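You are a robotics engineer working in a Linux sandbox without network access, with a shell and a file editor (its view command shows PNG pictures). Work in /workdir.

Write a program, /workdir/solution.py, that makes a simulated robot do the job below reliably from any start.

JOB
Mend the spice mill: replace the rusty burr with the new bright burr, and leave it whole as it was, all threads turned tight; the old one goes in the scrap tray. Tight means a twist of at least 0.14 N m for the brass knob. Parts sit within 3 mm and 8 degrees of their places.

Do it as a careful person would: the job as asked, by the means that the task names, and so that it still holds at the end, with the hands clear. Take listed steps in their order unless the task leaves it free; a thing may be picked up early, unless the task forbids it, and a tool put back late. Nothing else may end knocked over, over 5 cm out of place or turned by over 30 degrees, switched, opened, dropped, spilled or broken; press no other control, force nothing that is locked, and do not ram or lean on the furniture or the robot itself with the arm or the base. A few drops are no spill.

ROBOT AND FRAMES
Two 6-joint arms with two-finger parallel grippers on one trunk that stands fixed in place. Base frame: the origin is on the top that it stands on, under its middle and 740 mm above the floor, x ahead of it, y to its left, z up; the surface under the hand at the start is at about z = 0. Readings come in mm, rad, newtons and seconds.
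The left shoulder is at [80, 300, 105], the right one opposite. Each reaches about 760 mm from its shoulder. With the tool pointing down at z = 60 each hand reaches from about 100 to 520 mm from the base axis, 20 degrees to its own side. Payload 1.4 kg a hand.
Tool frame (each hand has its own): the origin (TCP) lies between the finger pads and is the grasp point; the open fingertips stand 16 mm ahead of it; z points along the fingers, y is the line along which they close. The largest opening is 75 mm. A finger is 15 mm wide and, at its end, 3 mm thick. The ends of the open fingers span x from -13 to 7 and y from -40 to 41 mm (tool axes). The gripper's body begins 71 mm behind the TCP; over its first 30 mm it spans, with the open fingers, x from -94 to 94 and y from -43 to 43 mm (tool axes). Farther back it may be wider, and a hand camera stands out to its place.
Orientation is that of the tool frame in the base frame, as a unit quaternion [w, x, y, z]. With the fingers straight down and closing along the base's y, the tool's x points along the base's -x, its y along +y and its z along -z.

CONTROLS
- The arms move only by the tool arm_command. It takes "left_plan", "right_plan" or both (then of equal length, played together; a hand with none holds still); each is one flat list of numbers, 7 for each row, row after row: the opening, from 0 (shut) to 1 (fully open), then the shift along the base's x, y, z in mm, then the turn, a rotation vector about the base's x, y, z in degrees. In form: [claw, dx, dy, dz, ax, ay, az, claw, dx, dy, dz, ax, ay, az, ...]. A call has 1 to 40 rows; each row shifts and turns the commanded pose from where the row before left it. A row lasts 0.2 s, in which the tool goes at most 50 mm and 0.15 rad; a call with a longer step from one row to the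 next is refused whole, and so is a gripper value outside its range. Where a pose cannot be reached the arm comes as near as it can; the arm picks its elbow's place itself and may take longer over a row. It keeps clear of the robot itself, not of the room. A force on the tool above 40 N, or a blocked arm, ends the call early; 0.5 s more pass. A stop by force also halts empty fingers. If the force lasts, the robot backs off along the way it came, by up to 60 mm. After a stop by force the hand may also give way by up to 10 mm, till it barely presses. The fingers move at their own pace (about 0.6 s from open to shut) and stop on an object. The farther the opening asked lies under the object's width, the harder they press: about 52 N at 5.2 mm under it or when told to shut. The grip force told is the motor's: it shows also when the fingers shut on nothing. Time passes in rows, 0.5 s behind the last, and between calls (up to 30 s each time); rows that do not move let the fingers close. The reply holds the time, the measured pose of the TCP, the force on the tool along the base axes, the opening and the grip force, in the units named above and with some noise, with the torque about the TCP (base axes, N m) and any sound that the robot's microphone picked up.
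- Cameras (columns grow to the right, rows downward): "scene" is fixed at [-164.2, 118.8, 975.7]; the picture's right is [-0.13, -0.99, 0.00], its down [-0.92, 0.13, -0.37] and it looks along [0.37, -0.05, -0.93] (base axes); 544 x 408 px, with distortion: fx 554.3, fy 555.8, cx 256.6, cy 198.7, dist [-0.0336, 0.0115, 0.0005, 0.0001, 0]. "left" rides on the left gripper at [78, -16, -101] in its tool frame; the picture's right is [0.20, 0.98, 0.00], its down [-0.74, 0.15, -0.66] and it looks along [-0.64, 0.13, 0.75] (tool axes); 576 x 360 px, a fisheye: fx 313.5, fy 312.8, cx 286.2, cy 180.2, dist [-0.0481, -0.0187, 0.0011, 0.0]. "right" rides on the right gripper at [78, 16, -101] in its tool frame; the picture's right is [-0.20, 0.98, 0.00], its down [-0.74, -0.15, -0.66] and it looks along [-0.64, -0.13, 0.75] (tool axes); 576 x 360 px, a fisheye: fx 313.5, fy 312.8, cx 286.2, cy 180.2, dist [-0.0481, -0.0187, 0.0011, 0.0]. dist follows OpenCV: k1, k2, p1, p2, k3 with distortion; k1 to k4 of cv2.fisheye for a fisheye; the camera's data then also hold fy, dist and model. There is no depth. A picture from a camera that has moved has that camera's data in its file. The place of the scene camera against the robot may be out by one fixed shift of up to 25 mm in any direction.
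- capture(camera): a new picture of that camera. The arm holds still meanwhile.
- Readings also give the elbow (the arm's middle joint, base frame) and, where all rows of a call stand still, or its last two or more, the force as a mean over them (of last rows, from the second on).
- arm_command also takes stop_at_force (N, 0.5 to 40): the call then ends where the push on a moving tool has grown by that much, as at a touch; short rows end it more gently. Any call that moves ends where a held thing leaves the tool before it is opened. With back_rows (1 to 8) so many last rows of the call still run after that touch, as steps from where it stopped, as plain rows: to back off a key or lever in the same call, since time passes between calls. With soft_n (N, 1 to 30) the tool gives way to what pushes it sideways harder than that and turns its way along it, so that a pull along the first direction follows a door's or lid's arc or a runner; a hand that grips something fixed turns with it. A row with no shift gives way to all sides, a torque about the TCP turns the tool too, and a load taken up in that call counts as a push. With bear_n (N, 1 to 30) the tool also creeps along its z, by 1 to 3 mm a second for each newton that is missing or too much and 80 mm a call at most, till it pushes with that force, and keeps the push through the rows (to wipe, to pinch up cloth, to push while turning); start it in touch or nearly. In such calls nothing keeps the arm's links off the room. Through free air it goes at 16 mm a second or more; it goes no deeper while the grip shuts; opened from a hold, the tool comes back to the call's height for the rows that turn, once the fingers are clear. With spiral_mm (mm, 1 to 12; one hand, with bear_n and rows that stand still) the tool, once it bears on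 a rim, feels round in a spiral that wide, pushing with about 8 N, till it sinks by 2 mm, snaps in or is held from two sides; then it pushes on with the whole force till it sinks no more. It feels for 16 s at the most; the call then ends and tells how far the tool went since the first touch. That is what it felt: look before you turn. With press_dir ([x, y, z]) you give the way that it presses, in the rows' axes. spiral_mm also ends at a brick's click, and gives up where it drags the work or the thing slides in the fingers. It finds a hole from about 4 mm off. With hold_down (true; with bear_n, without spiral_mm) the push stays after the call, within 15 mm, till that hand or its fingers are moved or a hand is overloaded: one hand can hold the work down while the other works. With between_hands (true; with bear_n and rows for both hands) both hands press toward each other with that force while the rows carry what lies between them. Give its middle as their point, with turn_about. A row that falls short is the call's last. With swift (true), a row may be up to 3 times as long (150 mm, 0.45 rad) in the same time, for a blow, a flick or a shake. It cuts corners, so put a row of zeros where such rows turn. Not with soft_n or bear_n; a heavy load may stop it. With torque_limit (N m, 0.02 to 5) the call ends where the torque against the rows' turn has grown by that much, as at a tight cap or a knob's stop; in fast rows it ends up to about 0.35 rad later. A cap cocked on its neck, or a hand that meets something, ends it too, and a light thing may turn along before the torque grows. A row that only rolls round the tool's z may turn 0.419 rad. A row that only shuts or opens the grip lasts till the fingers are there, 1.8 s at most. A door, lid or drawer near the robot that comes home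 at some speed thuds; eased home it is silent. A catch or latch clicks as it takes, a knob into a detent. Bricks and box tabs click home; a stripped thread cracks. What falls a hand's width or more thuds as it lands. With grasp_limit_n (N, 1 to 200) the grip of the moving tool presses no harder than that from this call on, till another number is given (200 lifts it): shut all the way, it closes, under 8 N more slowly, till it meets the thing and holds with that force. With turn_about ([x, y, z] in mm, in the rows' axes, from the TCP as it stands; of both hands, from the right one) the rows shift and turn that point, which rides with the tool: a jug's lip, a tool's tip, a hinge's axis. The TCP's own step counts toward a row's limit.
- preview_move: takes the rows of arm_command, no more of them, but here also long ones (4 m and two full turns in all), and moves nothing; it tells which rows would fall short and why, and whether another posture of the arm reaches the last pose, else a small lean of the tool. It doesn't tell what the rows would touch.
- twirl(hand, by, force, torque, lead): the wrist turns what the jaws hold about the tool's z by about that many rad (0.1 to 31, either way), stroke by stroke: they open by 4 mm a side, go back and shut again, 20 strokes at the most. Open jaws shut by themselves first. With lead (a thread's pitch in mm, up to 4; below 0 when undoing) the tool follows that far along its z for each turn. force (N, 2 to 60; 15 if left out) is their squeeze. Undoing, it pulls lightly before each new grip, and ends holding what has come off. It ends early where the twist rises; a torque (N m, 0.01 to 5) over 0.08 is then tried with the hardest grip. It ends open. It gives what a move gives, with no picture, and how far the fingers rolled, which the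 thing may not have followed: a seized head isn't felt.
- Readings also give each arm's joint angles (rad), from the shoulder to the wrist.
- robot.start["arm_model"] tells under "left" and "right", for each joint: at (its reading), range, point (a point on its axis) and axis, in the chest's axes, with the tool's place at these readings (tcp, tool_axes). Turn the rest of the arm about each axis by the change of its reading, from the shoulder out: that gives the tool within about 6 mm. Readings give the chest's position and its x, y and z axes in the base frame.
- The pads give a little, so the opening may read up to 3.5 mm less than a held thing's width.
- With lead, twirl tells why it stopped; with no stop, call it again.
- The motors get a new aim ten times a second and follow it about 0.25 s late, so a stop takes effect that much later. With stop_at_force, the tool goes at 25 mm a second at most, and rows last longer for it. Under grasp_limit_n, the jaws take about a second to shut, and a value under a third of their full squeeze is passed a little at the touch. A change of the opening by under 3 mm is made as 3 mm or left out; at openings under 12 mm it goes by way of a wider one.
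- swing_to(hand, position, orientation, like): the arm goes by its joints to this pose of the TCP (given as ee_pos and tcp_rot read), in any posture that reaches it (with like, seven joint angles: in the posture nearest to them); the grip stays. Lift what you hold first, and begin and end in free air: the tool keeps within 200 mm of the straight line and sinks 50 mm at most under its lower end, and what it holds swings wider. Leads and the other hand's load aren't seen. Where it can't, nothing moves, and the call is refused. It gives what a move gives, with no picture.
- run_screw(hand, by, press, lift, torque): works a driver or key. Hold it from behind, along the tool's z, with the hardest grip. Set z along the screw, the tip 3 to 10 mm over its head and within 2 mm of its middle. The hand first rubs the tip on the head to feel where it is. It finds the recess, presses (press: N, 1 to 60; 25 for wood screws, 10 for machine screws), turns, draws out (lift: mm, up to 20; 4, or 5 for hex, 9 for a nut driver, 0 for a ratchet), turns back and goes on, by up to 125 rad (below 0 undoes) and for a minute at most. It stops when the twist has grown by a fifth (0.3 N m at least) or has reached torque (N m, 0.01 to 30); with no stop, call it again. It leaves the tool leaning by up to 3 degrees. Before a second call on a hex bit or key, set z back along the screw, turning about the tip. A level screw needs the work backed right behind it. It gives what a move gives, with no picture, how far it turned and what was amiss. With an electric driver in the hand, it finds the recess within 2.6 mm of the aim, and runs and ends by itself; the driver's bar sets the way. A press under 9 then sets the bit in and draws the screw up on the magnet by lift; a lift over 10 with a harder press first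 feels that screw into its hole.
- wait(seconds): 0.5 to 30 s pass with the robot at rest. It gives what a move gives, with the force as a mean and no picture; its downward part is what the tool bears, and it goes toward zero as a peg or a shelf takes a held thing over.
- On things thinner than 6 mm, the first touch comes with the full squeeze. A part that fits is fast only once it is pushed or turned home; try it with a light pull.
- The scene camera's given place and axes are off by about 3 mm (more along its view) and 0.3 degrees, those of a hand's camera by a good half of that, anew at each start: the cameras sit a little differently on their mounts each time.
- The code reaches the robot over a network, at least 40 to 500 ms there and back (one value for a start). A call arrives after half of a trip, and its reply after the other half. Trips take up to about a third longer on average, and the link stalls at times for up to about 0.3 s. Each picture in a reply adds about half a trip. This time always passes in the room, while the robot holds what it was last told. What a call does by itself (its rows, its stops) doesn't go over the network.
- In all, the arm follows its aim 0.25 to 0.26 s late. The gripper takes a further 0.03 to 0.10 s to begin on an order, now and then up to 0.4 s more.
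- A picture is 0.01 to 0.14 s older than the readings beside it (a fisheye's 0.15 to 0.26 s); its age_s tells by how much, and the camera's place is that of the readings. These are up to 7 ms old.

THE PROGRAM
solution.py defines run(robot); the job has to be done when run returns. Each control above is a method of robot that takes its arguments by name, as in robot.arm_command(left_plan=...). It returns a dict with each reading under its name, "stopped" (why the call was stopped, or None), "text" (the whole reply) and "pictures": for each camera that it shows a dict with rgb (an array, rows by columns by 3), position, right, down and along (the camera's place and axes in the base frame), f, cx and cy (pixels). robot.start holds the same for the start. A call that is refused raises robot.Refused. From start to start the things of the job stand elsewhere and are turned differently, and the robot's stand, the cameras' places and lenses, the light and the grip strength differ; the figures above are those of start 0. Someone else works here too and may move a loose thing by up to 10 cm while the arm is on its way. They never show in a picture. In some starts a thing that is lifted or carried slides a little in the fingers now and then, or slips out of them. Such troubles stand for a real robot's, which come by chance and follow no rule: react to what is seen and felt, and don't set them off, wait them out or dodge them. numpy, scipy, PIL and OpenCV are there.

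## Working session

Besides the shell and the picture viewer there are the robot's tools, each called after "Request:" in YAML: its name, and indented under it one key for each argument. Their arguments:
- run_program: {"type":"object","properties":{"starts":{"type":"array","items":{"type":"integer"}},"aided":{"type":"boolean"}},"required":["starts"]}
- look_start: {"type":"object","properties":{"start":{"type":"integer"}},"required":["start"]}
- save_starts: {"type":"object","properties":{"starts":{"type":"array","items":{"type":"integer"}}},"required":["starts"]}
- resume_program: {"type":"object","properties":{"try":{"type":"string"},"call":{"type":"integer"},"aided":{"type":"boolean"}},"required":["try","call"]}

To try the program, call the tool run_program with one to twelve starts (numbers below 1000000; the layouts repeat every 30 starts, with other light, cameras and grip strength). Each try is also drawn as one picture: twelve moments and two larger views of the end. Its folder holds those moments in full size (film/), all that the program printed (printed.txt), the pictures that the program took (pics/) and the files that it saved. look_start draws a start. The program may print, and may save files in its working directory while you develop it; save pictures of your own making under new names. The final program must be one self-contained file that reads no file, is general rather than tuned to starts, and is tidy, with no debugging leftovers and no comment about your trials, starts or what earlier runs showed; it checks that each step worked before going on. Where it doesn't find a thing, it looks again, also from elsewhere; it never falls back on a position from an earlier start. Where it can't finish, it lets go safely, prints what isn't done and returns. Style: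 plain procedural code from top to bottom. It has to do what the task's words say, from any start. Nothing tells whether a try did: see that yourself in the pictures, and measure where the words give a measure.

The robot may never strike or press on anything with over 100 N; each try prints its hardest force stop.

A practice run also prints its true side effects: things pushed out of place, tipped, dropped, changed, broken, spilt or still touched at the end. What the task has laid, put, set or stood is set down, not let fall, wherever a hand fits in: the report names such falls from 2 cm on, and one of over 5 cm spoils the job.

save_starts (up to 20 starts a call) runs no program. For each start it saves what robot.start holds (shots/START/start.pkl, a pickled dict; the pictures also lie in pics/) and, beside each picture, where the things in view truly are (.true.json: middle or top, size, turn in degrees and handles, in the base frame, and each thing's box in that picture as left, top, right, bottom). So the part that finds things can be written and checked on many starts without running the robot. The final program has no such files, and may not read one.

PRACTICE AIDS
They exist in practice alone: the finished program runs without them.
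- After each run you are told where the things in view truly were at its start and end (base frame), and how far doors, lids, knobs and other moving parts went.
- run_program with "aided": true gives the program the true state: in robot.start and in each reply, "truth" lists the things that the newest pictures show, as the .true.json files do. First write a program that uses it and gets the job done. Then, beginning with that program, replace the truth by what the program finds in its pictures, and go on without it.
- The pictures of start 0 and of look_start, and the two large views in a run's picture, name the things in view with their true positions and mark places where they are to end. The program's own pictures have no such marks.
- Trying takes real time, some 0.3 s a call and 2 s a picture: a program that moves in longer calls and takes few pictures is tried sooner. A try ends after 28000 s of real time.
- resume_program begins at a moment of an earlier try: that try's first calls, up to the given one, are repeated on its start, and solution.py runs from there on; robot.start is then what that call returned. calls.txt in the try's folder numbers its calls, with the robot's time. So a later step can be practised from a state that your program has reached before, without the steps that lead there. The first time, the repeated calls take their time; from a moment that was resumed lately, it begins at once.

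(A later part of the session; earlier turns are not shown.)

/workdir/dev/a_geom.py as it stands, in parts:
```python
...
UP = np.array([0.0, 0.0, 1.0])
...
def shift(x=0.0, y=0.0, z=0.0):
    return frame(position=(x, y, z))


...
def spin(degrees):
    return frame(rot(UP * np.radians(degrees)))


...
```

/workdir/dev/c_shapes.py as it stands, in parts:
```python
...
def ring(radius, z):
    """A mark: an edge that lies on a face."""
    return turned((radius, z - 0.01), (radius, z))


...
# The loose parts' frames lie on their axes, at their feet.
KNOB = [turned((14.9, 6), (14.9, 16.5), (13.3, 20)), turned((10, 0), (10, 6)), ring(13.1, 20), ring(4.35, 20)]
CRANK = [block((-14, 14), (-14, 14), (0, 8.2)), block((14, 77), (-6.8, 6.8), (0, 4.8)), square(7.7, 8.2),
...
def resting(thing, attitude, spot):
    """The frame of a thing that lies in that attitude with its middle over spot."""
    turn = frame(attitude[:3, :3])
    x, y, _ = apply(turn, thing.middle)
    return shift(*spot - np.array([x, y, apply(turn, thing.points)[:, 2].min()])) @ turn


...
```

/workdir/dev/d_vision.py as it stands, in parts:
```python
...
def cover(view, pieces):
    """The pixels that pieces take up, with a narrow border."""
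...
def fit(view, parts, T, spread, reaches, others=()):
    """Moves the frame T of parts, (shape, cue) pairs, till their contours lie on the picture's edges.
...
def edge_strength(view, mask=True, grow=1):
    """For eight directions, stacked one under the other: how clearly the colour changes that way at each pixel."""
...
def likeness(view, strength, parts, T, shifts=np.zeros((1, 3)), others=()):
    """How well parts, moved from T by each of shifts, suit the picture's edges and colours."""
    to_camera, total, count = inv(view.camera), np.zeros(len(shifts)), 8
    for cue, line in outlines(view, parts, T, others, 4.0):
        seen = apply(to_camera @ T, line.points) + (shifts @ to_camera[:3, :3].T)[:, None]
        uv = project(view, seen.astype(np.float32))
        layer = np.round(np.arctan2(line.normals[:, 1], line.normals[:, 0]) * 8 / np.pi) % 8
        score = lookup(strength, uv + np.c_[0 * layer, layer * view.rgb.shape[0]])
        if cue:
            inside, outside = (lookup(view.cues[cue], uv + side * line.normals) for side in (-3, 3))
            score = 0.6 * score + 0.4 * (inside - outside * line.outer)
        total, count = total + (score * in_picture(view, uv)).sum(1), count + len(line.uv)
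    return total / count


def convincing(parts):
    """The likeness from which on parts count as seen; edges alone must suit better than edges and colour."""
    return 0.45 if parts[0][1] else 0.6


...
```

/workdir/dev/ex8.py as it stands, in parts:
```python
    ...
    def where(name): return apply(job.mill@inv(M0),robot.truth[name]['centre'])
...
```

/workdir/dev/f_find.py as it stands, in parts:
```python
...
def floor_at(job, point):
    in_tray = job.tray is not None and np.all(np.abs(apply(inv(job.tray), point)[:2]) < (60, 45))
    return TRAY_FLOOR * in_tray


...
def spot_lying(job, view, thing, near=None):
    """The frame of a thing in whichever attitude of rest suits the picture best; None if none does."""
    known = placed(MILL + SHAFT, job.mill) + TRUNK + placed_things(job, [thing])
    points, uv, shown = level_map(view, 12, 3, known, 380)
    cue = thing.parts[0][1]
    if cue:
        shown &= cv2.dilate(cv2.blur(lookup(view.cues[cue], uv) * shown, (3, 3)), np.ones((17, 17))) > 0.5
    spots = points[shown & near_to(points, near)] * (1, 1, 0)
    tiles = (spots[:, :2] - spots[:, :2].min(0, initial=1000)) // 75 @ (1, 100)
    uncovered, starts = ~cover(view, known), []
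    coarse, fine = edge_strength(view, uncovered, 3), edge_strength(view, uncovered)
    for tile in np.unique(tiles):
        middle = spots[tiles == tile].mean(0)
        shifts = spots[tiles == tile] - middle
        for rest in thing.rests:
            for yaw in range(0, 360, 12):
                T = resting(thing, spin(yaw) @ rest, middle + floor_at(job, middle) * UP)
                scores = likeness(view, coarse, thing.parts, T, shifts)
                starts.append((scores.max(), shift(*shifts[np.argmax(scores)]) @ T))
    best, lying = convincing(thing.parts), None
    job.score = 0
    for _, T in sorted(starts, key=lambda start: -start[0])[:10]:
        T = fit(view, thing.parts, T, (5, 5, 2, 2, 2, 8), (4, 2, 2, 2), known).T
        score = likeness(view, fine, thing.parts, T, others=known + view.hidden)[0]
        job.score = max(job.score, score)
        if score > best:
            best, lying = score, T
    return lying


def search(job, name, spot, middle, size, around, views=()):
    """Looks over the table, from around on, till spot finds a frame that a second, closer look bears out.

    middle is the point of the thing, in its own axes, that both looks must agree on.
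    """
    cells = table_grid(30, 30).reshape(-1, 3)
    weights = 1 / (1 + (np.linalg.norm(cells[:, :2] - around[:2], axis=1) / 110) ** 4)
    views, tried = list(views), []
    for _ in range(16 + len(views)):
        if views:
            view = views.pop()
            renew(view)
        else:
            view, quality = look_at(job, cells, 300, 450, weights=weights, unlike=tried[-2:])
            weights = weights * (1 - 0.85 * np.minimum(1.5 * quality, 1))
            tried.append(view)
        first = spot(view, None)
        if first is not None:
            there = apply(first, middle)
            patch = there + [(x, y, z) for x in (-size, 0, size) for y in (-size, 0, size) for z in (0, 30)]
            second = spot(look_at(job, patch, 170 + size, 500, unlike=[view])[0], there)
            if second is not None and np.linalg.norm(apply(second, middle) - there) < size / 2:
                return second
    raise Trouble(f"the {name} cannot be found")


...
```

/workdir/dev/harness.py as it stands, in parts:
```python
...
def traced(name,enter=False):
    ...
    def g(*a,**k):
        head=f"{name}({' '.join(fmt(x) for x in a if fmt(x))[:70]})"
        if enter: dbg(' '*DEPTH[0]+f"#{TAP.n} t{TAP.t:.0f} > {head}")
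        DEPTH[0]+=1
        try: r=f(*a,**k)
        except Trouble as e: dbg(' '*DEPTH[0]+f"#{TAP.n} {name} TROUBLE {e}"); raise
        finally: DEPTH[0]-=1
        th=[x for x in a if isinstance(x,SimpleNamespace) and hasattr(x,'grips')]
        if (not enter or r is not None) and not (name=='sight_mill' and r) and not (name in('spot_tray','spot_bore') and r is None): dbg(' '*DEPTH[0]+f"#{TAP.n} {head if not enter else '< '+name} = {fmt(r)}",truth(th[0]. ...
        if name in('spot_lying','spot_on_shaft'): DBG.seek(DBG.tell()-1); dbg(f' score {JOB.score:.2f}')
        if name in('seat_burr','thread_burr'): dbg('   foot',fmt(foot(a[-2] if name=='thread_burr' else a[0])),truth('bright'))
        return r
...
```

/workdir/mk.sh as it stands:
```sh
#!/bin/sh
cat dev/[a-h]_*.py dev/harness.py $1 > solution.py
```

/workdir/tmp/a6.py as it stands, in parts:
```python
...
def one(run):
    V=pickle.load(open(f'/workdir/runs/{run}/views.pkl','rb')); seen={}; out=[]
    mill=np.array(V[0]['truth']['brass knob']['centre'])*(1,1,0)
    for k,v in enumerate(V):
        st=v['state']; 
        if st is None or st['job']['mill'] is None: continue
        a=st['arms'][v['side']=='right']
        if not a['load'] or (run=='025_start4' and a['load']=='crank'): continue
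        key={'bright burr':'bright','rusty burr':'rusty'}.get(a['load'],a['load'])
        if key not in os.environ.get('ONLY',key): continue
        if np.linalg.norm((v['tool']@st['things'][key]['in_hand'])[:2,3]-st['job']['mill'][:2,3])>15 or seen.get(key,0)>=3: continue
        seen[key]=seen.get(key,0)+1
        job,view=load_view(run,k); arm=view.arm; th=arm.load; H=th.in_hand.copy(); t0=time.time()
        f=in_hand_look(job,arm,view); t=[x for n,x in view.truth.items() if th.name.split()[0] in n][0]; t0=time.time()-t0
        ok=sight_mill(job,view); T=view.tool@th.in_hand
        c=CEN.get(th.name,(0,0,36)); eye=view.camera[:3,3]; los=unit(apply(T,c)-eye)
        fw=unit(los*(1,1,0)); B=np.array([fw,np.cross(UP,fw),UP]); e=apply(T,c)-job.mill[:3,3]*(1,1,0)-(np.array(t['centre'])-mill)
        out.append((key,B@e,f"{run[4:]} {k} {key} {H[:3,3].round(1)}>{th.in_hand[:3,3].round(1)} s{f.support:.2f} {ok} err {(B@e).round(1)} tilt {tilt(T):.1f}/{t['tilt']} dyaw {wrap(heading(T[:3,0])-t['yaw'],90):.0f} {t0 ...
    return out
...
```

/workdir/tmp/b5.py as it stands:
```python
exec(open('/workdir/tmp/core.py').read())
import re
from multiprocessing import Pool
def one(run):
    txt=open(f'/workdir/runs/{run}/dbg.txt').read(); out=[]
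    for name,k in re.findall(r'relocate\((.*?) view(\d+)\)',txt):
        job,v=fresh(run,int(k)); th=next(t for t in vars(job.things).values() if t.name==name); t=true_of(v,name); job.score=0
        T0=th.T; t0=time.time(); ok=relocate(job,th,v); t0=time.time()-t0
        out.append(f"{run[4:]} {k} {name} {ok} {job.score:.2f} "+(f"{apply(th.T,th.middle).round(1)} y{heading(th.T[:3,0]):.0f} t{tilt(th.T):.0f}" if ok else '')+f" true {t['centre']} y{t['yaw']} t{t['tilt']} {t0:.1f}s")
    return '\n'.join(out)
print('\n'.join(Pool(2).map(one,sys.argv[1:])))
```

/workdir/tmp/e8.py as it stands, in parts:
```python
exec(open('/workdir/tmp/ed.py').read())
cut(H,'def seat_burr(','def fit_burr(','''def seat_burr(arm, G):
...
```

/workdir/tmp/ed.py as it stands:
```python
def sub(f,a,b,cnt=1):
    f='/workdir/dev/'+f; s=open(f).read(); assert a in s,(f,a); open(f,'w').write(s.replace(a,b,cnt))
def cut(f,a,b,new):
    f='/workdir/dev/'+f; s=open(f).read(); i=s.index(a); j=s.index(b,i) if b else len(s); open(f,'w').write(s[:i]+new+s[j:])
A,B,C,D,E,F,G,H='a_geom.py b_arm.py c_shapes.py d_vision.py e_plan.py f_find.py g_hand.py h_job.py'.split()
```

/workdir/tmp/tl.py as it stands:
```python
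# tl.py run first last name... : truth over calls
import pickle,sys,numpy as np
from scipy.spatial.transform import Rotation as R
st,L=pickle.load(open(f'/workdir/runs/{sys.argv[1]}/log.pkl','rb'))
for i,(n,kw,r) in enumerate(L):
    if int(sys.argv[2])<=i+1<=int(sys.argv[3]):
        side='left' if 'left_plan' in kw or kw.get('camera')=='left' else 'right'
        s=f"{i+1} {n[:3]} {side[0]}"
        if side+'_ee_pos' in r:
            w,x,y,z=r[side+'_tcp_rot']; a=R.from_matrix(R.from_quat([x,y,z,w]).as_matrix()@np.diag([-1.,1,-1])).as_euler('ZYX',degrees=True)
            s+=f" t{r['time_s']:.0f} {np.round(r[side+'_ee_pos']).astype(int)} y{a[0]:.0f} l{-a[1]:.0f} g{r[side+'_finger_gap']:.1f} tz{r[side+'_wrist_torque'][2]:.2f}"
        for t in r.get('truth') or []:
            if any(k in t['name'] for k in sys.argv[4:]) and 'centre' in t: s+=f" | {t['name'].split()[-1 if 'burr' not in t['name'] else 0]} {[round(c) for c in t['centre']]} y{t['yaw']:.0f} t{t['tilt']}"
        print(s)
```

View /workdir/tmp/m.png

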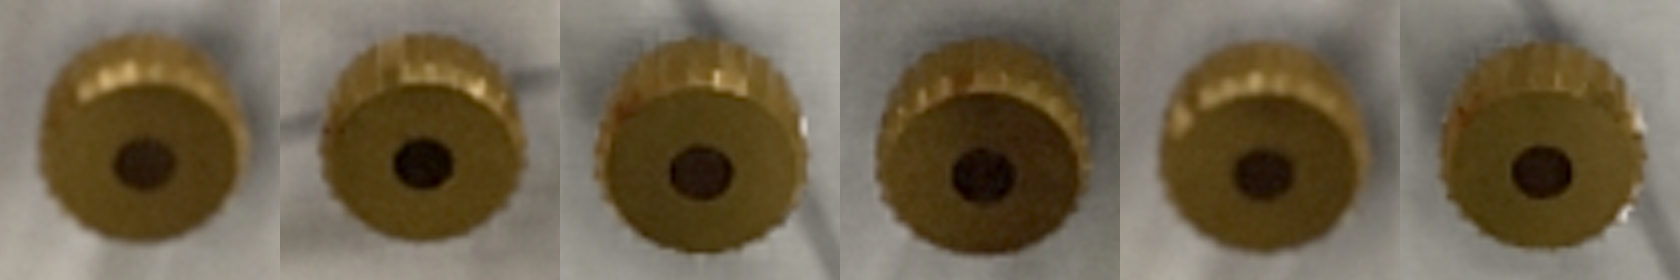

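```bash
cd /workdir && python3 tmp/tl.py 026_start0 249 292 crank bright | grep -v cap | cut -c1-150; sed -n '/#404 in_hand/,/fit_knob at/p' runs/026_start0/dbg.txt | grep -v "choose_\|pick" | cut -c1-130 | head -20; grep -n "def fit_crank" -A32 runs/026_start0/solution.py | sed -n 14,33p
```

```text
250 arm l t586 [125  73 157] y-102 l11 g27.3 tz-0.03 | bright [135, 79, 78] y-8 t0 | crank [126, 58, 159] y-100 t11
251 arm l t588 [124  72 155] y-102 l11 g27.3 tz0.00 | bright [135, 79, 78] y-8 t0 | crank [126, 57, 157] y-100 t11
252 arm l t589 [122  74 147] y-102 l10 g27.3 tz-0.03 | bright [135, 79, 78] y-8 t0 | crank [124, 59, 149] y-100 t10
253 arm l t590 [122  74 147] y-102 l10 g27.3 tz0.00 | bright [135, 79, 78] y-8 t0 | crank [124, 59, 149] y-100 t10
254 arm l t592 [122  74 147] y-102 l11 g27.3 tz-0.02 | bright [135, 79, 78] y-8 t0 | crank [124, 59, 149] y-100 t10
255 arm l t594 [123  74 147] y-102 l11 g27.3 tz0.01 | bright [135, 79, 78] y-8 t0 | crank [124, 59, 149] y-100 t10
256 arm l t600 [125  72 145] y-102 l4 g27.3 tz0.05 | bright [135, 79, 78] y-8 t0 | crank [126, 56, 146] y-100 t1
257 arm l t601 [128  67 152] y-102 l5 g27.3 tz0.09 | bright [135, 79, 78] y-8 t0 | crank [129, 50, 152] y-100 t1
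258 arm l t603 [128  63 154] y-102 l4 g27.3 tz-0.10 | bright [135, 79, 78] y-8 t0 | crank [131, 46, 154] y-100 t1
259 arm l t604 [128  66 156] y-102 l3 g27.3 tz0.01 | bright [135, 79, 78] y-8 t0 | crank [130, 48, 156] y-100 t1
261 arm l t606 [125  72 156] y-103 l12 g27.3 tz-0.06 | bright [135, 79, 78] y-8 t0 | crank [126, 57, 159] y-101 t10
262 arm l t608 [124  71 154] y-103 l12 g27.3 tz-0.11 | bright [135, 79, 78] y-8 t0 | crank [125, 56, 156] y-101 t10
263 arm l t610 [123  72 148] y-103 l11 g27.3 tz-0.05 | bright [135, 79, 78] y-8 t0 | crank [125, 57, 150] y-101 t10
264 arm l t611 [124  72 147] y-104 l12 g27.3 tz0.08 | bright [135, 79, 78] y-8 t0 | crank [124, 57, 150] y-101 t11
265 arm l t613 [123  72 147] y-103 l12 g27.3 tz-0.05 | bright [135, 79, 78] y-8 t0 | crank [124, 57, 150] y-101 t11
266 arm l t619 [130  60 134] y-103 l7 g27.3 tz0.06 | bright [135, 80, 78] y-8 t1 | crank [132, 43, 136] y-101 t2
267 arm l t620 [131  62 142] y-103 l6 g27.3 tz0.03 | bright [135, 80, 78] y-8 t0 | crank [132, 45, 143] y-101 t1
268 arm l t621 [128  68 155] y-99 l4 g27.3 tz-0.07 | bright [135, 80, 78] y-8 t0 | crank [131, 50, 156] y-97 t1
270 arm l t623 [123  72 156] y-100 l10 g27.3 tz-0.05 | bright [135, 80, 78] y-8 t0 | crank [126, 56, 157] y-97 t9
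271 arm l t624 [122  74 147] y-99 l10 g27.3 tz-0.09 | bright [135, 80, 78] y-8 t0 | crank [126, 59, 149] y-97 t9
272 arm l t626 [122  74 147] y-100 l10 g27.3 tz0.02 | bright [135, 80, 78] y-8 t0 | crank [126, 59, 149] y-97 t9
273 arm l t632 [130  59 134] y-99 l5 g27.3 tz0.09 | bright [135, 80, 78] y-8 t0 | crank [134, 42, 135] y-97 t1
274 arm l t634 [131  59 142] y-99 l4 g27.3 tz0.10 | bright [135, 80, 78] y-8 t0 | crank [134, 42, 142] y-97 t1
275 arm l t635 [127  65 155] y-105 l2 g27.3 tz0.09 | bright [135, 80, 78] y-8 t0 | crank [127, 49, 155] y-103 t3
277 arm l t637 [123  71 157] y-106 l12 g27.3 tz-0.03 | bright [135, 80, 78] y-8 t0 | crank [123, 57, 159] y-104 t10
278 arm l t638 [125  71 154] y-106 l12 g27.3 tz0.05 | bright [135, 80, 78] y-8 t0 | crank [123, 56, 156] y-104 t10
279 arm l t640 [123  72 148] y-106 l12 g27.3 tz-0.11 | bright [135, 80, 78] y-8 t0 | crank [123, 58, 149] y-104 t10
280 arm l t642 [124  72 147] y-106 l12 g27.3 tz0.08 | bright [135, 80, 78] y-8 t0 | crank [123, 58, 149] y-104 t10
281 arm l t648 [130  58 134] y-106 l7 g27.3 tz0.09 | bright [135, 80, 78] y-8 t0 | crank [130, 43, 136] y-104 t2
282 arm l t649 [131  58 143] y-106 l7 g27.3 tz0.03 | bright [135, 80, 78] y-8 t0 | crank [130, 43, 144] y-104 t2
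283 arm l t651 [127  67 156] y-96 l5 g27.3 tz-0.09 | bright [135, 80, 78] y-8 t0 | crank [132, 49, 157] y-94 t1
285 arm l t652 [124  72 156] y-97 l13 g27.3 tz-0.05 | bright [135, 80, 78] y-8 t0 | crank [129, 56, 158] y-94 t10
286 arm l t654 [124  71 153] y-98 l13 g27.3 tz0.02 | bright [135, 80, 78] y-8 t0 | crank [128, 55, 155] y-95 t10
287 arm l t656 [123  71 147] y-97 l13 g27.3 tz-0.04 | bright [135, 80, 78] y-8 t0 | crank [128, 56, 150] y-95 t11
288 arm l t657 [124  72 147] y-97 l14 g27.3 tz0.10 | bright [135, 80, 78] y-8 t0 | crank [128, 56, 150] y-95 t11
289 arm l t659 [122  70 147] y-97 l14 g27.3 tz-0.03 | bright [135, 80, 78] y-8 t0 | crank [127, 56, 150] y-95 t11
290 arm l t660 [123  71 147] y-97 l13 g27.3 tz0.06 | bright [135, 80, 78] y-8 t0 | crank [127, 56, 150] y-95 t11
291 arm l t667 [129  60 134] y-96 l8 g27.3 tz0.04 | bright [135, 80, 78] y-8 t0 | crank [134, 43, 136] y-94 t2
292 arm l t668 [130  61 141] y-96 l6 g27.3 tz0.04 | bright [135, 80, 78] y-8 t0 | crank [134, 43, 142] y-94 t1
 #404 in_hand_look(left) = fit<133.5 78.3 133.6 y-99.2 t1.4> s0.72 n208 
 #408 foot(left) = <136.3 73.3 110.7 y-98.3 t3.1> 
 #411 in_hand_look(left) = fit<133.1 78.7 128.8 y-97.5 t2.4> s0.63 n203 
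 #416 foot(left) = <135.7 72.2 108.1 y-97.9 t2.8> 
 #419 in_hand_look(left) = fit<132.9 82.9 136.2 y-94.6 t1.9> s0.64 n210 
 #424 foot(left) = <136.8 73.0 110.5 y-95.3 t2.9> 
 #427 in_hand_look(left) = fit<132.8 82.5 133.8 y-101.0 t1.2> s0.74 n210 
 #433 foot(left) = <133.6 78.2 101.6 y-101.3 t0.5> 
 #433 foot(left) = <133.6 78.2 101.6 y-101.3 t0.5> 
 #433 foot(left) = <133.6 78.2 101.6 y-101.3 t0.5> 
 #435 foot(left) = <135.1 79.0 101.8 y-86.4 t1.1> 
== fit_knob at call 437
1493-    go(job, arm, at(SHAFT_TIP + 22, square_at), give=15)
1494-    sight_mill(job, look(arm))
1495-    for yaw in square_at + np.array([0, 0, 3, -3, 6, -6]):
1496-        move(arm, at(SHAFT_TIP + 10, yaw), within=3)
1497-        in_hand_look(job, arm)
1498-        move(arm, at(SHAFT_TIP + 6, yaw, 1, 8), within=1.5)
1499-        move(arm, at(SHAFT_TIP - 2, yaw, 2.3, 8), within=1)
1500-        inward = spin(yaw)[:3, :3] @ unit(np.array([-sx, -sy, 0]))
1501-        push(arm, [(at(113.5, yaw, 2.3, 8), -3 * UP, 4), (at(113.5, yaw, 2.3, 8), -4 * UP, 2),
1502-                   (at(112, yaw, -1.2, 8), 5 * inward - 4 * UP, 8), (at(107, yaw, -1, 4), 3 * inward - 5 * UP, 6),
1503-                   (at(CRANK_SEAT, yaw), -6 * UP, 6)])
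1504-        if foot(arm)[2, 3] < CRANK_SEAT + 4:
1505-            break
1506-        push(arm, [(shift(z=12) @ pose(arm), 0 * UP, 4)])
1507-    else:
1508-        move(arm, at(SHAFT_TIP + 14, square_at))
1509-        park(job, arm)
1510-        raise Trouble("the crank does not go onto the burr's square")
1511-    z = foot(arm)[2, 3]
1512-    push(arm, [(T, -3 * UP, 2) for T in turning(job, crank.in_hand, z, heading(foot(arm)[:3, 0]), job.crank_yaw)])
```

```bash
cd /workdir && cat > tmp/e9.py <<'E'
exec(open('/workdir/tmp/ed.py').read())
sub(C,"ring(13.1, 20), ring(4.35, 20)]","ring(13.1, 20), ring(4.35, 20),\n        ring(9.9, 0), ring(4.35, 0), ring(14.8, 6)]")
sub(D,"score = 0.6 * score + 0.4 * (inside - outside * line.outer)","score = 0.6 * score + 0.4 * np.where(line.outer, inside - outside, np.maximum(inside, outside))")
E
python3 tmp/e9.py; python3 tmp/b5.py 026_start0 026_start1 026_start10 026_start13 026_start25 | grep knob; sed -i 's/f=in_hand_look(job,arm,view)/f=in_hand_look(arm,view)/' tmp/a6.py; Q=1 python3 tmp/a6.py 025_start4 026_start0 026_start1 026_start10 026_start13 026_start25; ./mk.sh
```

```text
start0 17 knob True 0.83 [257.5  63.2   9.7] y-132 t180 true [264.0, 55.0, 10.0] y-159.0 t0 0.9s
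start0 66 knob True 0.83 [262.4  61.    9.6] y-166 t180 true [264.0, 55.0, 10.0] y-159.0 t0 0.8s
start1 17 knob True 0.91 [142.   18.5  13.1] y-2 t0 true [146.0, 22.0, 10.0] y-134.0 t0 0.8s
start1 37 knob True 0.88 [142.1  21.6  10. ] y27 t0 true [146.0, 22.0, 10.0] y-134.0 t0 0.8s
start10 25 knob True 0.92 [259.   42.2  10.4] y37 t0 true [267.0, 41.0, 10.0] y-180.0 t0 0.8s
start13 17 knob True 0.81 [238.1 221.6  10.9] y-136 t180 true [232.0, 221.0, 10.0] y-114.0 t0 0.8s
start13 41 knob True 0.91 [239.5 222.9   7.1] y13 t0 true [232.0, 221.0, 10.0] y-114.0 t0 0.8s
bright 15 [ 1.21  0.21 -0.1 ] [1.11 0.74 0.41]
crank 8 [ 1.13  0.5  -0.62] [0.38 0.45 0.53]
knob 8 [ 0.02 -0.24 -0.1 ] [0.51 0.47 0.14]
```

```bash
cd /workdir && cat > tmp/e10.py <<'E'
exec(open('/workdir/tmp/ed.py').read())
cut(F,'    uncovered, starts = ~cover(view, known), []','def search(','''    uncovered, best, lying = ~cover(view, known), convincing(thing.parts), None
    coarse, fine = edge_strength(view, uncovered, 3), edge_strength(view, uncovered)
    job.score = 0; job.scores = []
    for rest in thing.rests:
        starts = []
        for tile in np.unique(tiles):
            middle = spots[tiles == tile].mean(0)
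            shifts = spots[tiles == tile] - middle
            for yaw in range(0, 360, 12):
                T = resting(thing, spin(yaw) @ rest, middle + floor_at(job, middle) * UP)
                scores = likeness(view, coarse, thing.parts, T, shifts)
                starts.append((scores.max(), shift(*shifts[np.argmax(scores)]) @ T))
        job.scores.append(0)
        for _, T in sorted(starts, key=lambda start: -start[0])[:6]:
            T = fit(view, thing.parts, T, (5, 5, 3, 2, 2, 8), (4, 2, 2, 2), known).T
            score = likeness(view, fine, thing.parts, T, others=known + view.hidden)[0]
            job.score = max(job.score, score); job.scores[-1] = max(job.scores[-1], round(score, 2))
            if score > best:
                best, lying = score, T
    return lying


''')
E
python3 tmp/e10.py; sed -i 's/{job.score:.2f} "/{np.array(getattr(job,"scores",0))} "/' tmp/b5.py; sed -i "s/dbg(f' score {JOB.score:.2f}')/dbg(f' score {JOB.score:.2f}',np.array(JOB.scores) if name=='spot_lying' else '')/" dev/harness.py; python3 tmp/b5.py 026_start0 026_start1 026_start10 026_start13 026_start25 | grep -v bright | cut -c1-100 | awk '!/crank/ || c++<5'
```

```text
start0 17 knob True [0.91 0.75 0.83] [257.5  63.1   6.3] y47 t0 true [264.0, 55.0, 10.0] y-159.0 t0 
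start0 22 crank True [0.81 0.46 0.39 0.61] [244.4 416.6  16.8] y33 t0 true [268.0, 409.0, 21.0] y31.
start0 33 rusty burr True [0.7  0.56] [164.5 -54.7  37.1] y3 t0 true [166.0, -60.0, 40.0] y-179.0 t0
start0 40 crank True [0.81 0.39 0.4  0.61] [246.8 417.5  15.6] y33 t0 true [268.0, 409.0, 21.0] y31.
start0 49 crank True [0.83 0.45 0.37 0.63] [243.4 414.3  17.2] y31 t0 true [270.0, 408.0, 21.0] y29.
start0 50 crank True [0.82 0.48 0.41 0.65] [246.3 414.6  16.3] y31 t0 true [270.0, 408.0, 21.0] y29.
start0 59 crank True [0.81 0.48 0.38 0.63] [244.7 415.4  17. ] y32 t0 true [269.0, 407.0, 21.0] y30.
start0 66 knob True [0.91 0.76 0.81] [262.7  60.2   5.2] y2 t0 true [264.0, 55.0, 10.0] y-159.0 t0 1
start1 17 knob True [0.91 0.77 0.79] [142.   18.4  13.3] y11 t0 true [146.0, 22.0, 10.0] y-134.0 t0 
start1 27 rusty burr True [0.78 0.51] [ 318.  -167.8   38.2] y116 t0 true [320.0, -165.0, 40.0] y-15
start1 37 knob True [0.89 0.75 0.76] [142.   21.6  10.2] y24 t0 true [146.0, 22.0, 10.0] y-134.0 t0 
start10 25 knob True [0.92 0.75 0.8 ] [259.   42.2  10.4] y35 t0 true [267.0, 41.0, 10.0] y-180.0 t0
start10 35 rusty burr True [0.73 0.46] [182.  -70.6  40.8] y112 t0 true [188.0, -70.0, 40.0] y-69.0 
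start13 17 knob True [0.91 0.75 0.81] [238.2 221.7   7.9] y36 t0 true [232.0, 221.0, 10.0] y-114.0 t
start13 28 rusty burr True [0.71 0.44] [ 197.5 -119.3   38.6] y54 t0 true [190.0, -116.0, 40.0] y-36
start13 41 knob True [0.91 0.76 0.8 ] [239.7 223.    6.8] y12 t0 true [232.0, 221.0, 10.0] y-114.0 t
start25 27 rusty burr True [0.77 0.49] [163.7 -41.5  41.4] y63 t0 true [165.0, -42.0, 40.0] y153.0 t
```

```bash
cd /workdir; ls; wc -l dev/*.py; cat mk.sh; cat dev/a_geom.py dev/b_arm.py
```

```text
dbg.txt
dev
dev_bak1
dev_old
mk.sh
pics
runs
shots
solution.py
start0
tmp
    79 dev/a_geom.py
   227 dev/b_arm.py
   123 dev/c_shapes.py
   254 dev/d_vision.py
   232 dev/e_plan.py
    17 dev/ex1.py
    24 dev/ex10.py
    22 dev/ex11.py
    16 dev/ex12.py
    26 dev/ex13.py
    37 dev/ex14.py
    23 dev/ex15.py
     9 dev/ex16.py
    25 dev/ex2.py
    16 dev/ex3.py
    23 dev/ex4.py
    21 dev/ex5.py
    15 dev/ex6.py
    26 dev/ex7.py
    60 dev/ex8.py
    24 dev/ex9.py
   377 dev/f_find.py
   179 dev/g_hand.py
   405 dev/h_job.py
    98 dev/harness.py
    35 dev/lib0.py
    79 dev/vis0.py
  2472 total
#!/bin/sh
cat dev/[a-h]_*.py dev/harness.py $1 > solution.py
from functools import lru_cache
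from types import SimpleNamespace

import cv2
import numpy as np
from scipy.optimize import least_squares
from scipy.spatial import ConvexHull
from scipy.spatial.transform import Rotation

UP = np.array([0.0, 0.0, 1.0])


class Trouble(Exception):
    """A step that cannot be carried out as things stand."""


# ---------------------------------------------------------------- frames (mm, rad)

def frame(rotation=np.eye(3), position=(0, 0, 0)):
    T = np.eye(4)
    T[:3, :3], T[:3, 3] = rotation, position
    return T


def shift(x=0.0, y=0.0, z=0.0):
    return frame(position=(x, y, z))


def rot(vector):
    return cv2.Rodrigues(np.asarray(vector, float))[0]


def rotvec(rotation):
    return Rotation.from_matrix(rotation).as_rotvec()


def spin(degrees):
    return frame(rot(UP * np.radians(degrees)))


def inv(T):
    return frame(T[:3, :3].T, -T[:3, :3].T @ T[:3, 3])


def apply(T, points):
    return np.asarray(points, float) @ T[:3, :3].T + T[:3, 3]


def unit(v):
    return v / (np.linalg.norm(v, axis=-1, keepdims=True) + 1e-12)


def difference(A, B):
    """Shift and turn, in the outer axes, that take frame A to frame B."""
    return np.r_[B[:3, 3] - A[:3, 3], rotvec(B[:3, :3] @ A[:3, :3].T)]


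def displaced(T, d):
    return frame(rot(d[3:]) @ T[:3, :3], T[:3, 3] + d[:3])


def heading(v):
    return np.degrees(np.arctan2(v[1], v[0]))


def tilt(T):
    return np.degrees(np.arccos(np.clip(T[2, 2], -1, 1)))


def wrap(degrees, period=360.0):
    return (degrees + period / 2) % period - period / 2


def tool_pose(position, yaw, lean=0.0):
    """Fingers down, the camera looking along yaw, the fingertips swung forward by lean (degrees)."""
    R = Rotation.from_euler("ZY", [yaw, -lean], degrees=True).as_matrix()
    return frame(R @ np.diag([-1.0, 1.0, -1.0]), position)


# ---------------------------------------------------------------- the arms

MOVING = [0, 1, 3, 4, 5, 6]
DEAD_BAND = np.radians([[-0.35, -1.0, -1.15, -0.75, -0.75, -0.9], [0.4, 0.6, 0.65, 0.75, 0.75, 0.9]])
STIFFNESS = np.array([80.0, 80.0, 80.0, 10.0, 10.0, 7.0])
FULL_GAP = 75.0
CAMERA_MOUNT = {"left": frame(rot([-0.5994, -0.4881, 1.3039]), (77.8, -16.1, -101.2)),
                "right": frame(rot([-0.5152, -0.6325, 1.6899]), (77.5, 15.9, -100.4))}


def new_arm(robot, side):
    model = robot.start["arm_model"][side]
    chest = np.array(robot.start["chest position"])
    arm = SimpleNamespace(
        robot=robot, side=side,
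        at=np.array(model["at"])[MOVING], limits=np.array(model["range"])[MOVING],
        points=np.array(model["point"])[MOVING] + chest, axes=unit(np.array(model["axis"])[MOVING]),
        tool=frame(Rotation.from_matrix(np.array(model["tool_axes"]).T).as_matrix(), model["tcp"] + chest),
        offsets=np.zeros(6), sag=np.zeros(6), opening=FULL_GAP,
        mount=CAMERA_MOUNT[side], trim=np.zeros(3), load=None, resting=False)
    take_reading(arm, robot.start)
    arm.aim = forward(arm, arm.q)[0]
    return arm


def forward(arm, q):
    """The tool's frame and the Jacobian at joint angles q."""
    T = np.eye(4)
    axes, points = [], []
    for axis, point, angle in zip(arm.axes, arm.points, q - arm.at):
        axes.append(T[:3, :3] @ axis)
        points.append(apply(T, point))
        R = rot(axis * angle)
        T = T @ frame(R, point - R @ point)
    T = T @ arm.tool
    return T, np.vstack([np.cross(axes, T[:3, 3] - np.array(points)).T, np.array(axes).T])


def inverse(arm, T, q, low=-np.inf, high=np.inf):
    """Joint angles from q on that give the frame T, and by how much (mm, degrees) they miss it.

    Where a joint meets its limit, the tool's place is kept and its orientation gives way.
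    """
    scale = np.array([1, 1, 1, 25, 25, 25])
    for _ in range(40):
        now, J = forward(arm, q)
        error = difference(now, T)
        J = J * scale[:, None]
        for _ in range(2):
            step = np.linalg.solve(J.T @ J + 4 * np.eye(6), J.T @ (error * scale))
            J[:, ((q <= low) & (step < 0)) | ((q >= high) & (step > 0))] = 0
        if np.abs(step).max() < 1e-4:
            break
        q = np.clip(q + step * min(1.0, 0.4 / np.abs(step).max()), low, high)
    return q, np.linalg.norm(error[:3]), np.degrees(np.linalg.norm(error[3:]))


def take_reading(arm, reply):
    w, x, y, z = reply[arm.side + "_tcp_rot"]
    read = frame(Rotation.from_quat([x, y, z, w]).as_matrix(), reply[arm.side + "_ee_pos"])
    arm.q = inverse(arm, read, np.array(reply[arm.side + "_joint angles"])[MOVING])[0]
    arm.gap = reply[arm.side + "_finger_gap"]
    arm.twist = reply[arm.side + "_wrist_torque"][2]
    arm.reply = reply


def pose(arm, q=None):
    """Where the tool truly is, by the calibration so far."""
    return shift(*arm.trim) @ forward(arm, (arm.q if q is None else q) + arm.offsets)[0]


def facing(arm, point):
    return heading(point[:2] - arm.points[0][:2])


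def distance(arm, point):
    return np.linalg.norm(point[:2] - arm.points[0][:2])


def joints_for(arm, T, near=None, give=0.5):
    """Motor angles that truly put the tool at T, leaning by at most give degrees, or None."""
    if near is None:
        near = np.array([np.radians(facing(arm, T[:3, 3])) * arm.axes[0][2], 0.0, 1.8, 1.2, 1.57, 0.0])
    low, high = (arm.limits + (0.035, -0.035)).T + arm.offsets
    q, off, lean = inverse(arm, shift(*-arm.trim) @ T, near + arm.offsets, low, high)
    return q - arm.offsets if off < 3 and lean < give else None


def deflection(arm):
    """How far each joint's aim lies ahead of it: the part that friction takes up, and the part that presses."""
    ahead = inverse(arm, arm.aim, arm.q)[0] - arm.q - arm.sag
    slack = np.clip(ahead, *DEAD_BAND)
    return slack, ahead - slack


def rows_to(arm, aims):
    """Rows that take the commanded pose through the joint angles aims."""
    rows, last = [], arm.aim
    for q in aims:
        wanted = forward(arm, np.clip(q + arm.sag, arm.limits[:, 0] + 0.008, arm.limits[:, 1] - 0.008))[0]
        step, last = difference(last, wanted), wanted
        parts = int(max(np.linalg.norm(step[:3]) / 48, np.linalg.norm(step[3:]) / 0.145)) + 1
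        rows += [[arm.opening / FULL_GAP, *step[:3] / parts, *np.degrees(step[3:]) / parts]] * parts
    return rows


def leading(arm, path):
    """The aims that draw the joints along path: each leads its joint by the dead band."""
    aims, slack = [], deflection(arm)[0]
    for last, q in zip([arm.q, *path], path):
        slack = np.clip(slack + 10 * (q - last), *DEAD_BAND)
        aims.append(q + slack)
    return np.array(aims)


def send(arm, rows, **options):
    """Plays rows; tells whether they were cut short. A load that has left the fingers is given up."""
    for first in range(0, len(rows), 40):
        part = np.array(rows[first:first + 40], float)
        take_reading(arm, arm.robot.arm_command(**{arm.side + "_plan": part.ravel().tolist()}, **options))
        stopped, load = bool(arm.reply["stopped"]) or "out of reach" in arm.reply["text"], arm.load
        for row in part:
            arm.aim = displaced(arm.aim, np.r_[row[1:4], np.radians(row[4:])])
        if stopped:
            arm.aim = forward(arm, arm.q)[0]
        if load and (arm.gap < load.width - 8 or "left the tool" in arm.reply["text"]):
            load.T, load.last_seen, load.mounted, arm.load = None, pose(arm)[:3, 3], False, None
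            raise Trouble(f"the {load.name} slipped out of the fingers")
        if stopped:
            return True
    return False


def still(arm, count=1):
    return [[arm.opening / FULL_GAP, 0, 0, 0, 0, 0, 0]] * count


def glide(arm, aims):
    """Moves through free air, and learns from where the joints come to rest how much they sag."""
    if send(arm, rows_to(arm, aims) + still(arm)):
        raise Trouble(f"the {arm.side} arm was stopped on its way")
    arm.sag = np.clip(arm.sag + deflection(arm)[1], -0.04, 0.04)


def follow(arm, path):
    glide(arm, leading(arm, within_reach(arm, path)))


def trace(arm, frames, start=None, give=8.0):
    """Joint path through frames, or None if it leaves the arm's reach."""
    path = [arm.q if start is None else start]
    for T in frames:
        path.append(joints_for(arm, T, path[-1], give))
        if path[-1] is None:
            return None
    return path[1:]


def between(A, B, stride=25.0):
    """Frames on the straight way from A to B."""
    d = difference(A, B)
    count = int(max(np.linalg.norm(d[:3]) / stride, np.linalg.norm(d[3:]) / min(0.1, stride / 200))) + 1
    return [displaced(A, d * k / count) for k in range(1, count + 1)]


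def within_reach(arm, path):
    if path is None:
        raise Trouble(f"a place is out of the {arm.side} arm's reach")
    return path


def nudge(arm, q):
    """A small, slow correction toward the joint angles q."""
    (slack, strain), way, middle = deflection(arm), q - arm.q, DEAD_BAND.mean(0)
    edge = np.where(way > 0, DEAD_BAND[1], DEAD_BAND[0])
    first = arm.q + slack + strain
    last = arm.q + np.where(np.abs(way) > 0.002, 0.9 * way + 0.95 * edge, middle + 0.6 * (slack - middle))
    glide(arm, [first + (last - first) * part for part in (0.44, 0.75, 0.94, 1.0)])


def move(arm, T, within=None, stride=25.0, give=8.0):
    """Straight move through free air; within (mm) asks for corrections till the tool is that near."""
    before, stalls = np.inf, 0
    for attempt in range(7):
        path = within_reach(arm, trace(arm, between(pose(arm), T, stride), give=give))
        error = difference(pose(arm), pose(arm, path[-1]))
        size = max(np.linalg.norm(error[:3]), 80 * np.linalg.norm(error[3:]))
        stalls += size > max(2.0, 0.8 * before)
        if (attempt and within is None) or (within and size < within + 0.1 * attempt) or stalls > 1:
            return
        if size < 8:
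            nudge(arm, path[-1])
        else:
            follow(arm, path)
        before = size


def push(arm, stages, **options):
    """Leads the tool through stages, (frame, force, rows), while it bears on what it touches with that force."""
    frames, forces, before, last = [], [], pose(arm), np.zeros(3)
    for T, force, count in stages:
        for part in np.arange(1, count + 1) / count:
            frames.append(displaced(before, difference(before, T) * part))
            forces.append(last + (force - last) * part)
        before, last = T, force
    path = within_reach(arm, trace(arm, frames))
    fading = np.maximum(1 - np.arange(1, len(path) + 1) / stages[0][2], 0)
    leads = np.array([forward(arm, q)[1][:3].T @ force / 1000 / STIFFNESS for q, force in zip(path, forces)])
    aims = leading(arm, path) + leads + fading[:, None] * deflection(arm)[1]
    return send(arm, rows_to(arm, aims) + still(arm), **options)


def bearing(arm):
    """How far below the tool its aim lies, friction apart."""
    return pose(arm)[2, 3] - pose(arm, arm.q + deflection(arm)[1])[2, 3]


def relax(arm):
    """Stops bearing on whatever the tool touches."""
    send(arm, rows_to(arm, [arm.q + 0.5 * (deflection(arm)[0] + DEAD_BAND.mean(0))]) + still(arm, 2))


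def set_opening(arm, opening, **options):
    arm.opening = opening
    send(arm, still(arm, 3), **options)
```

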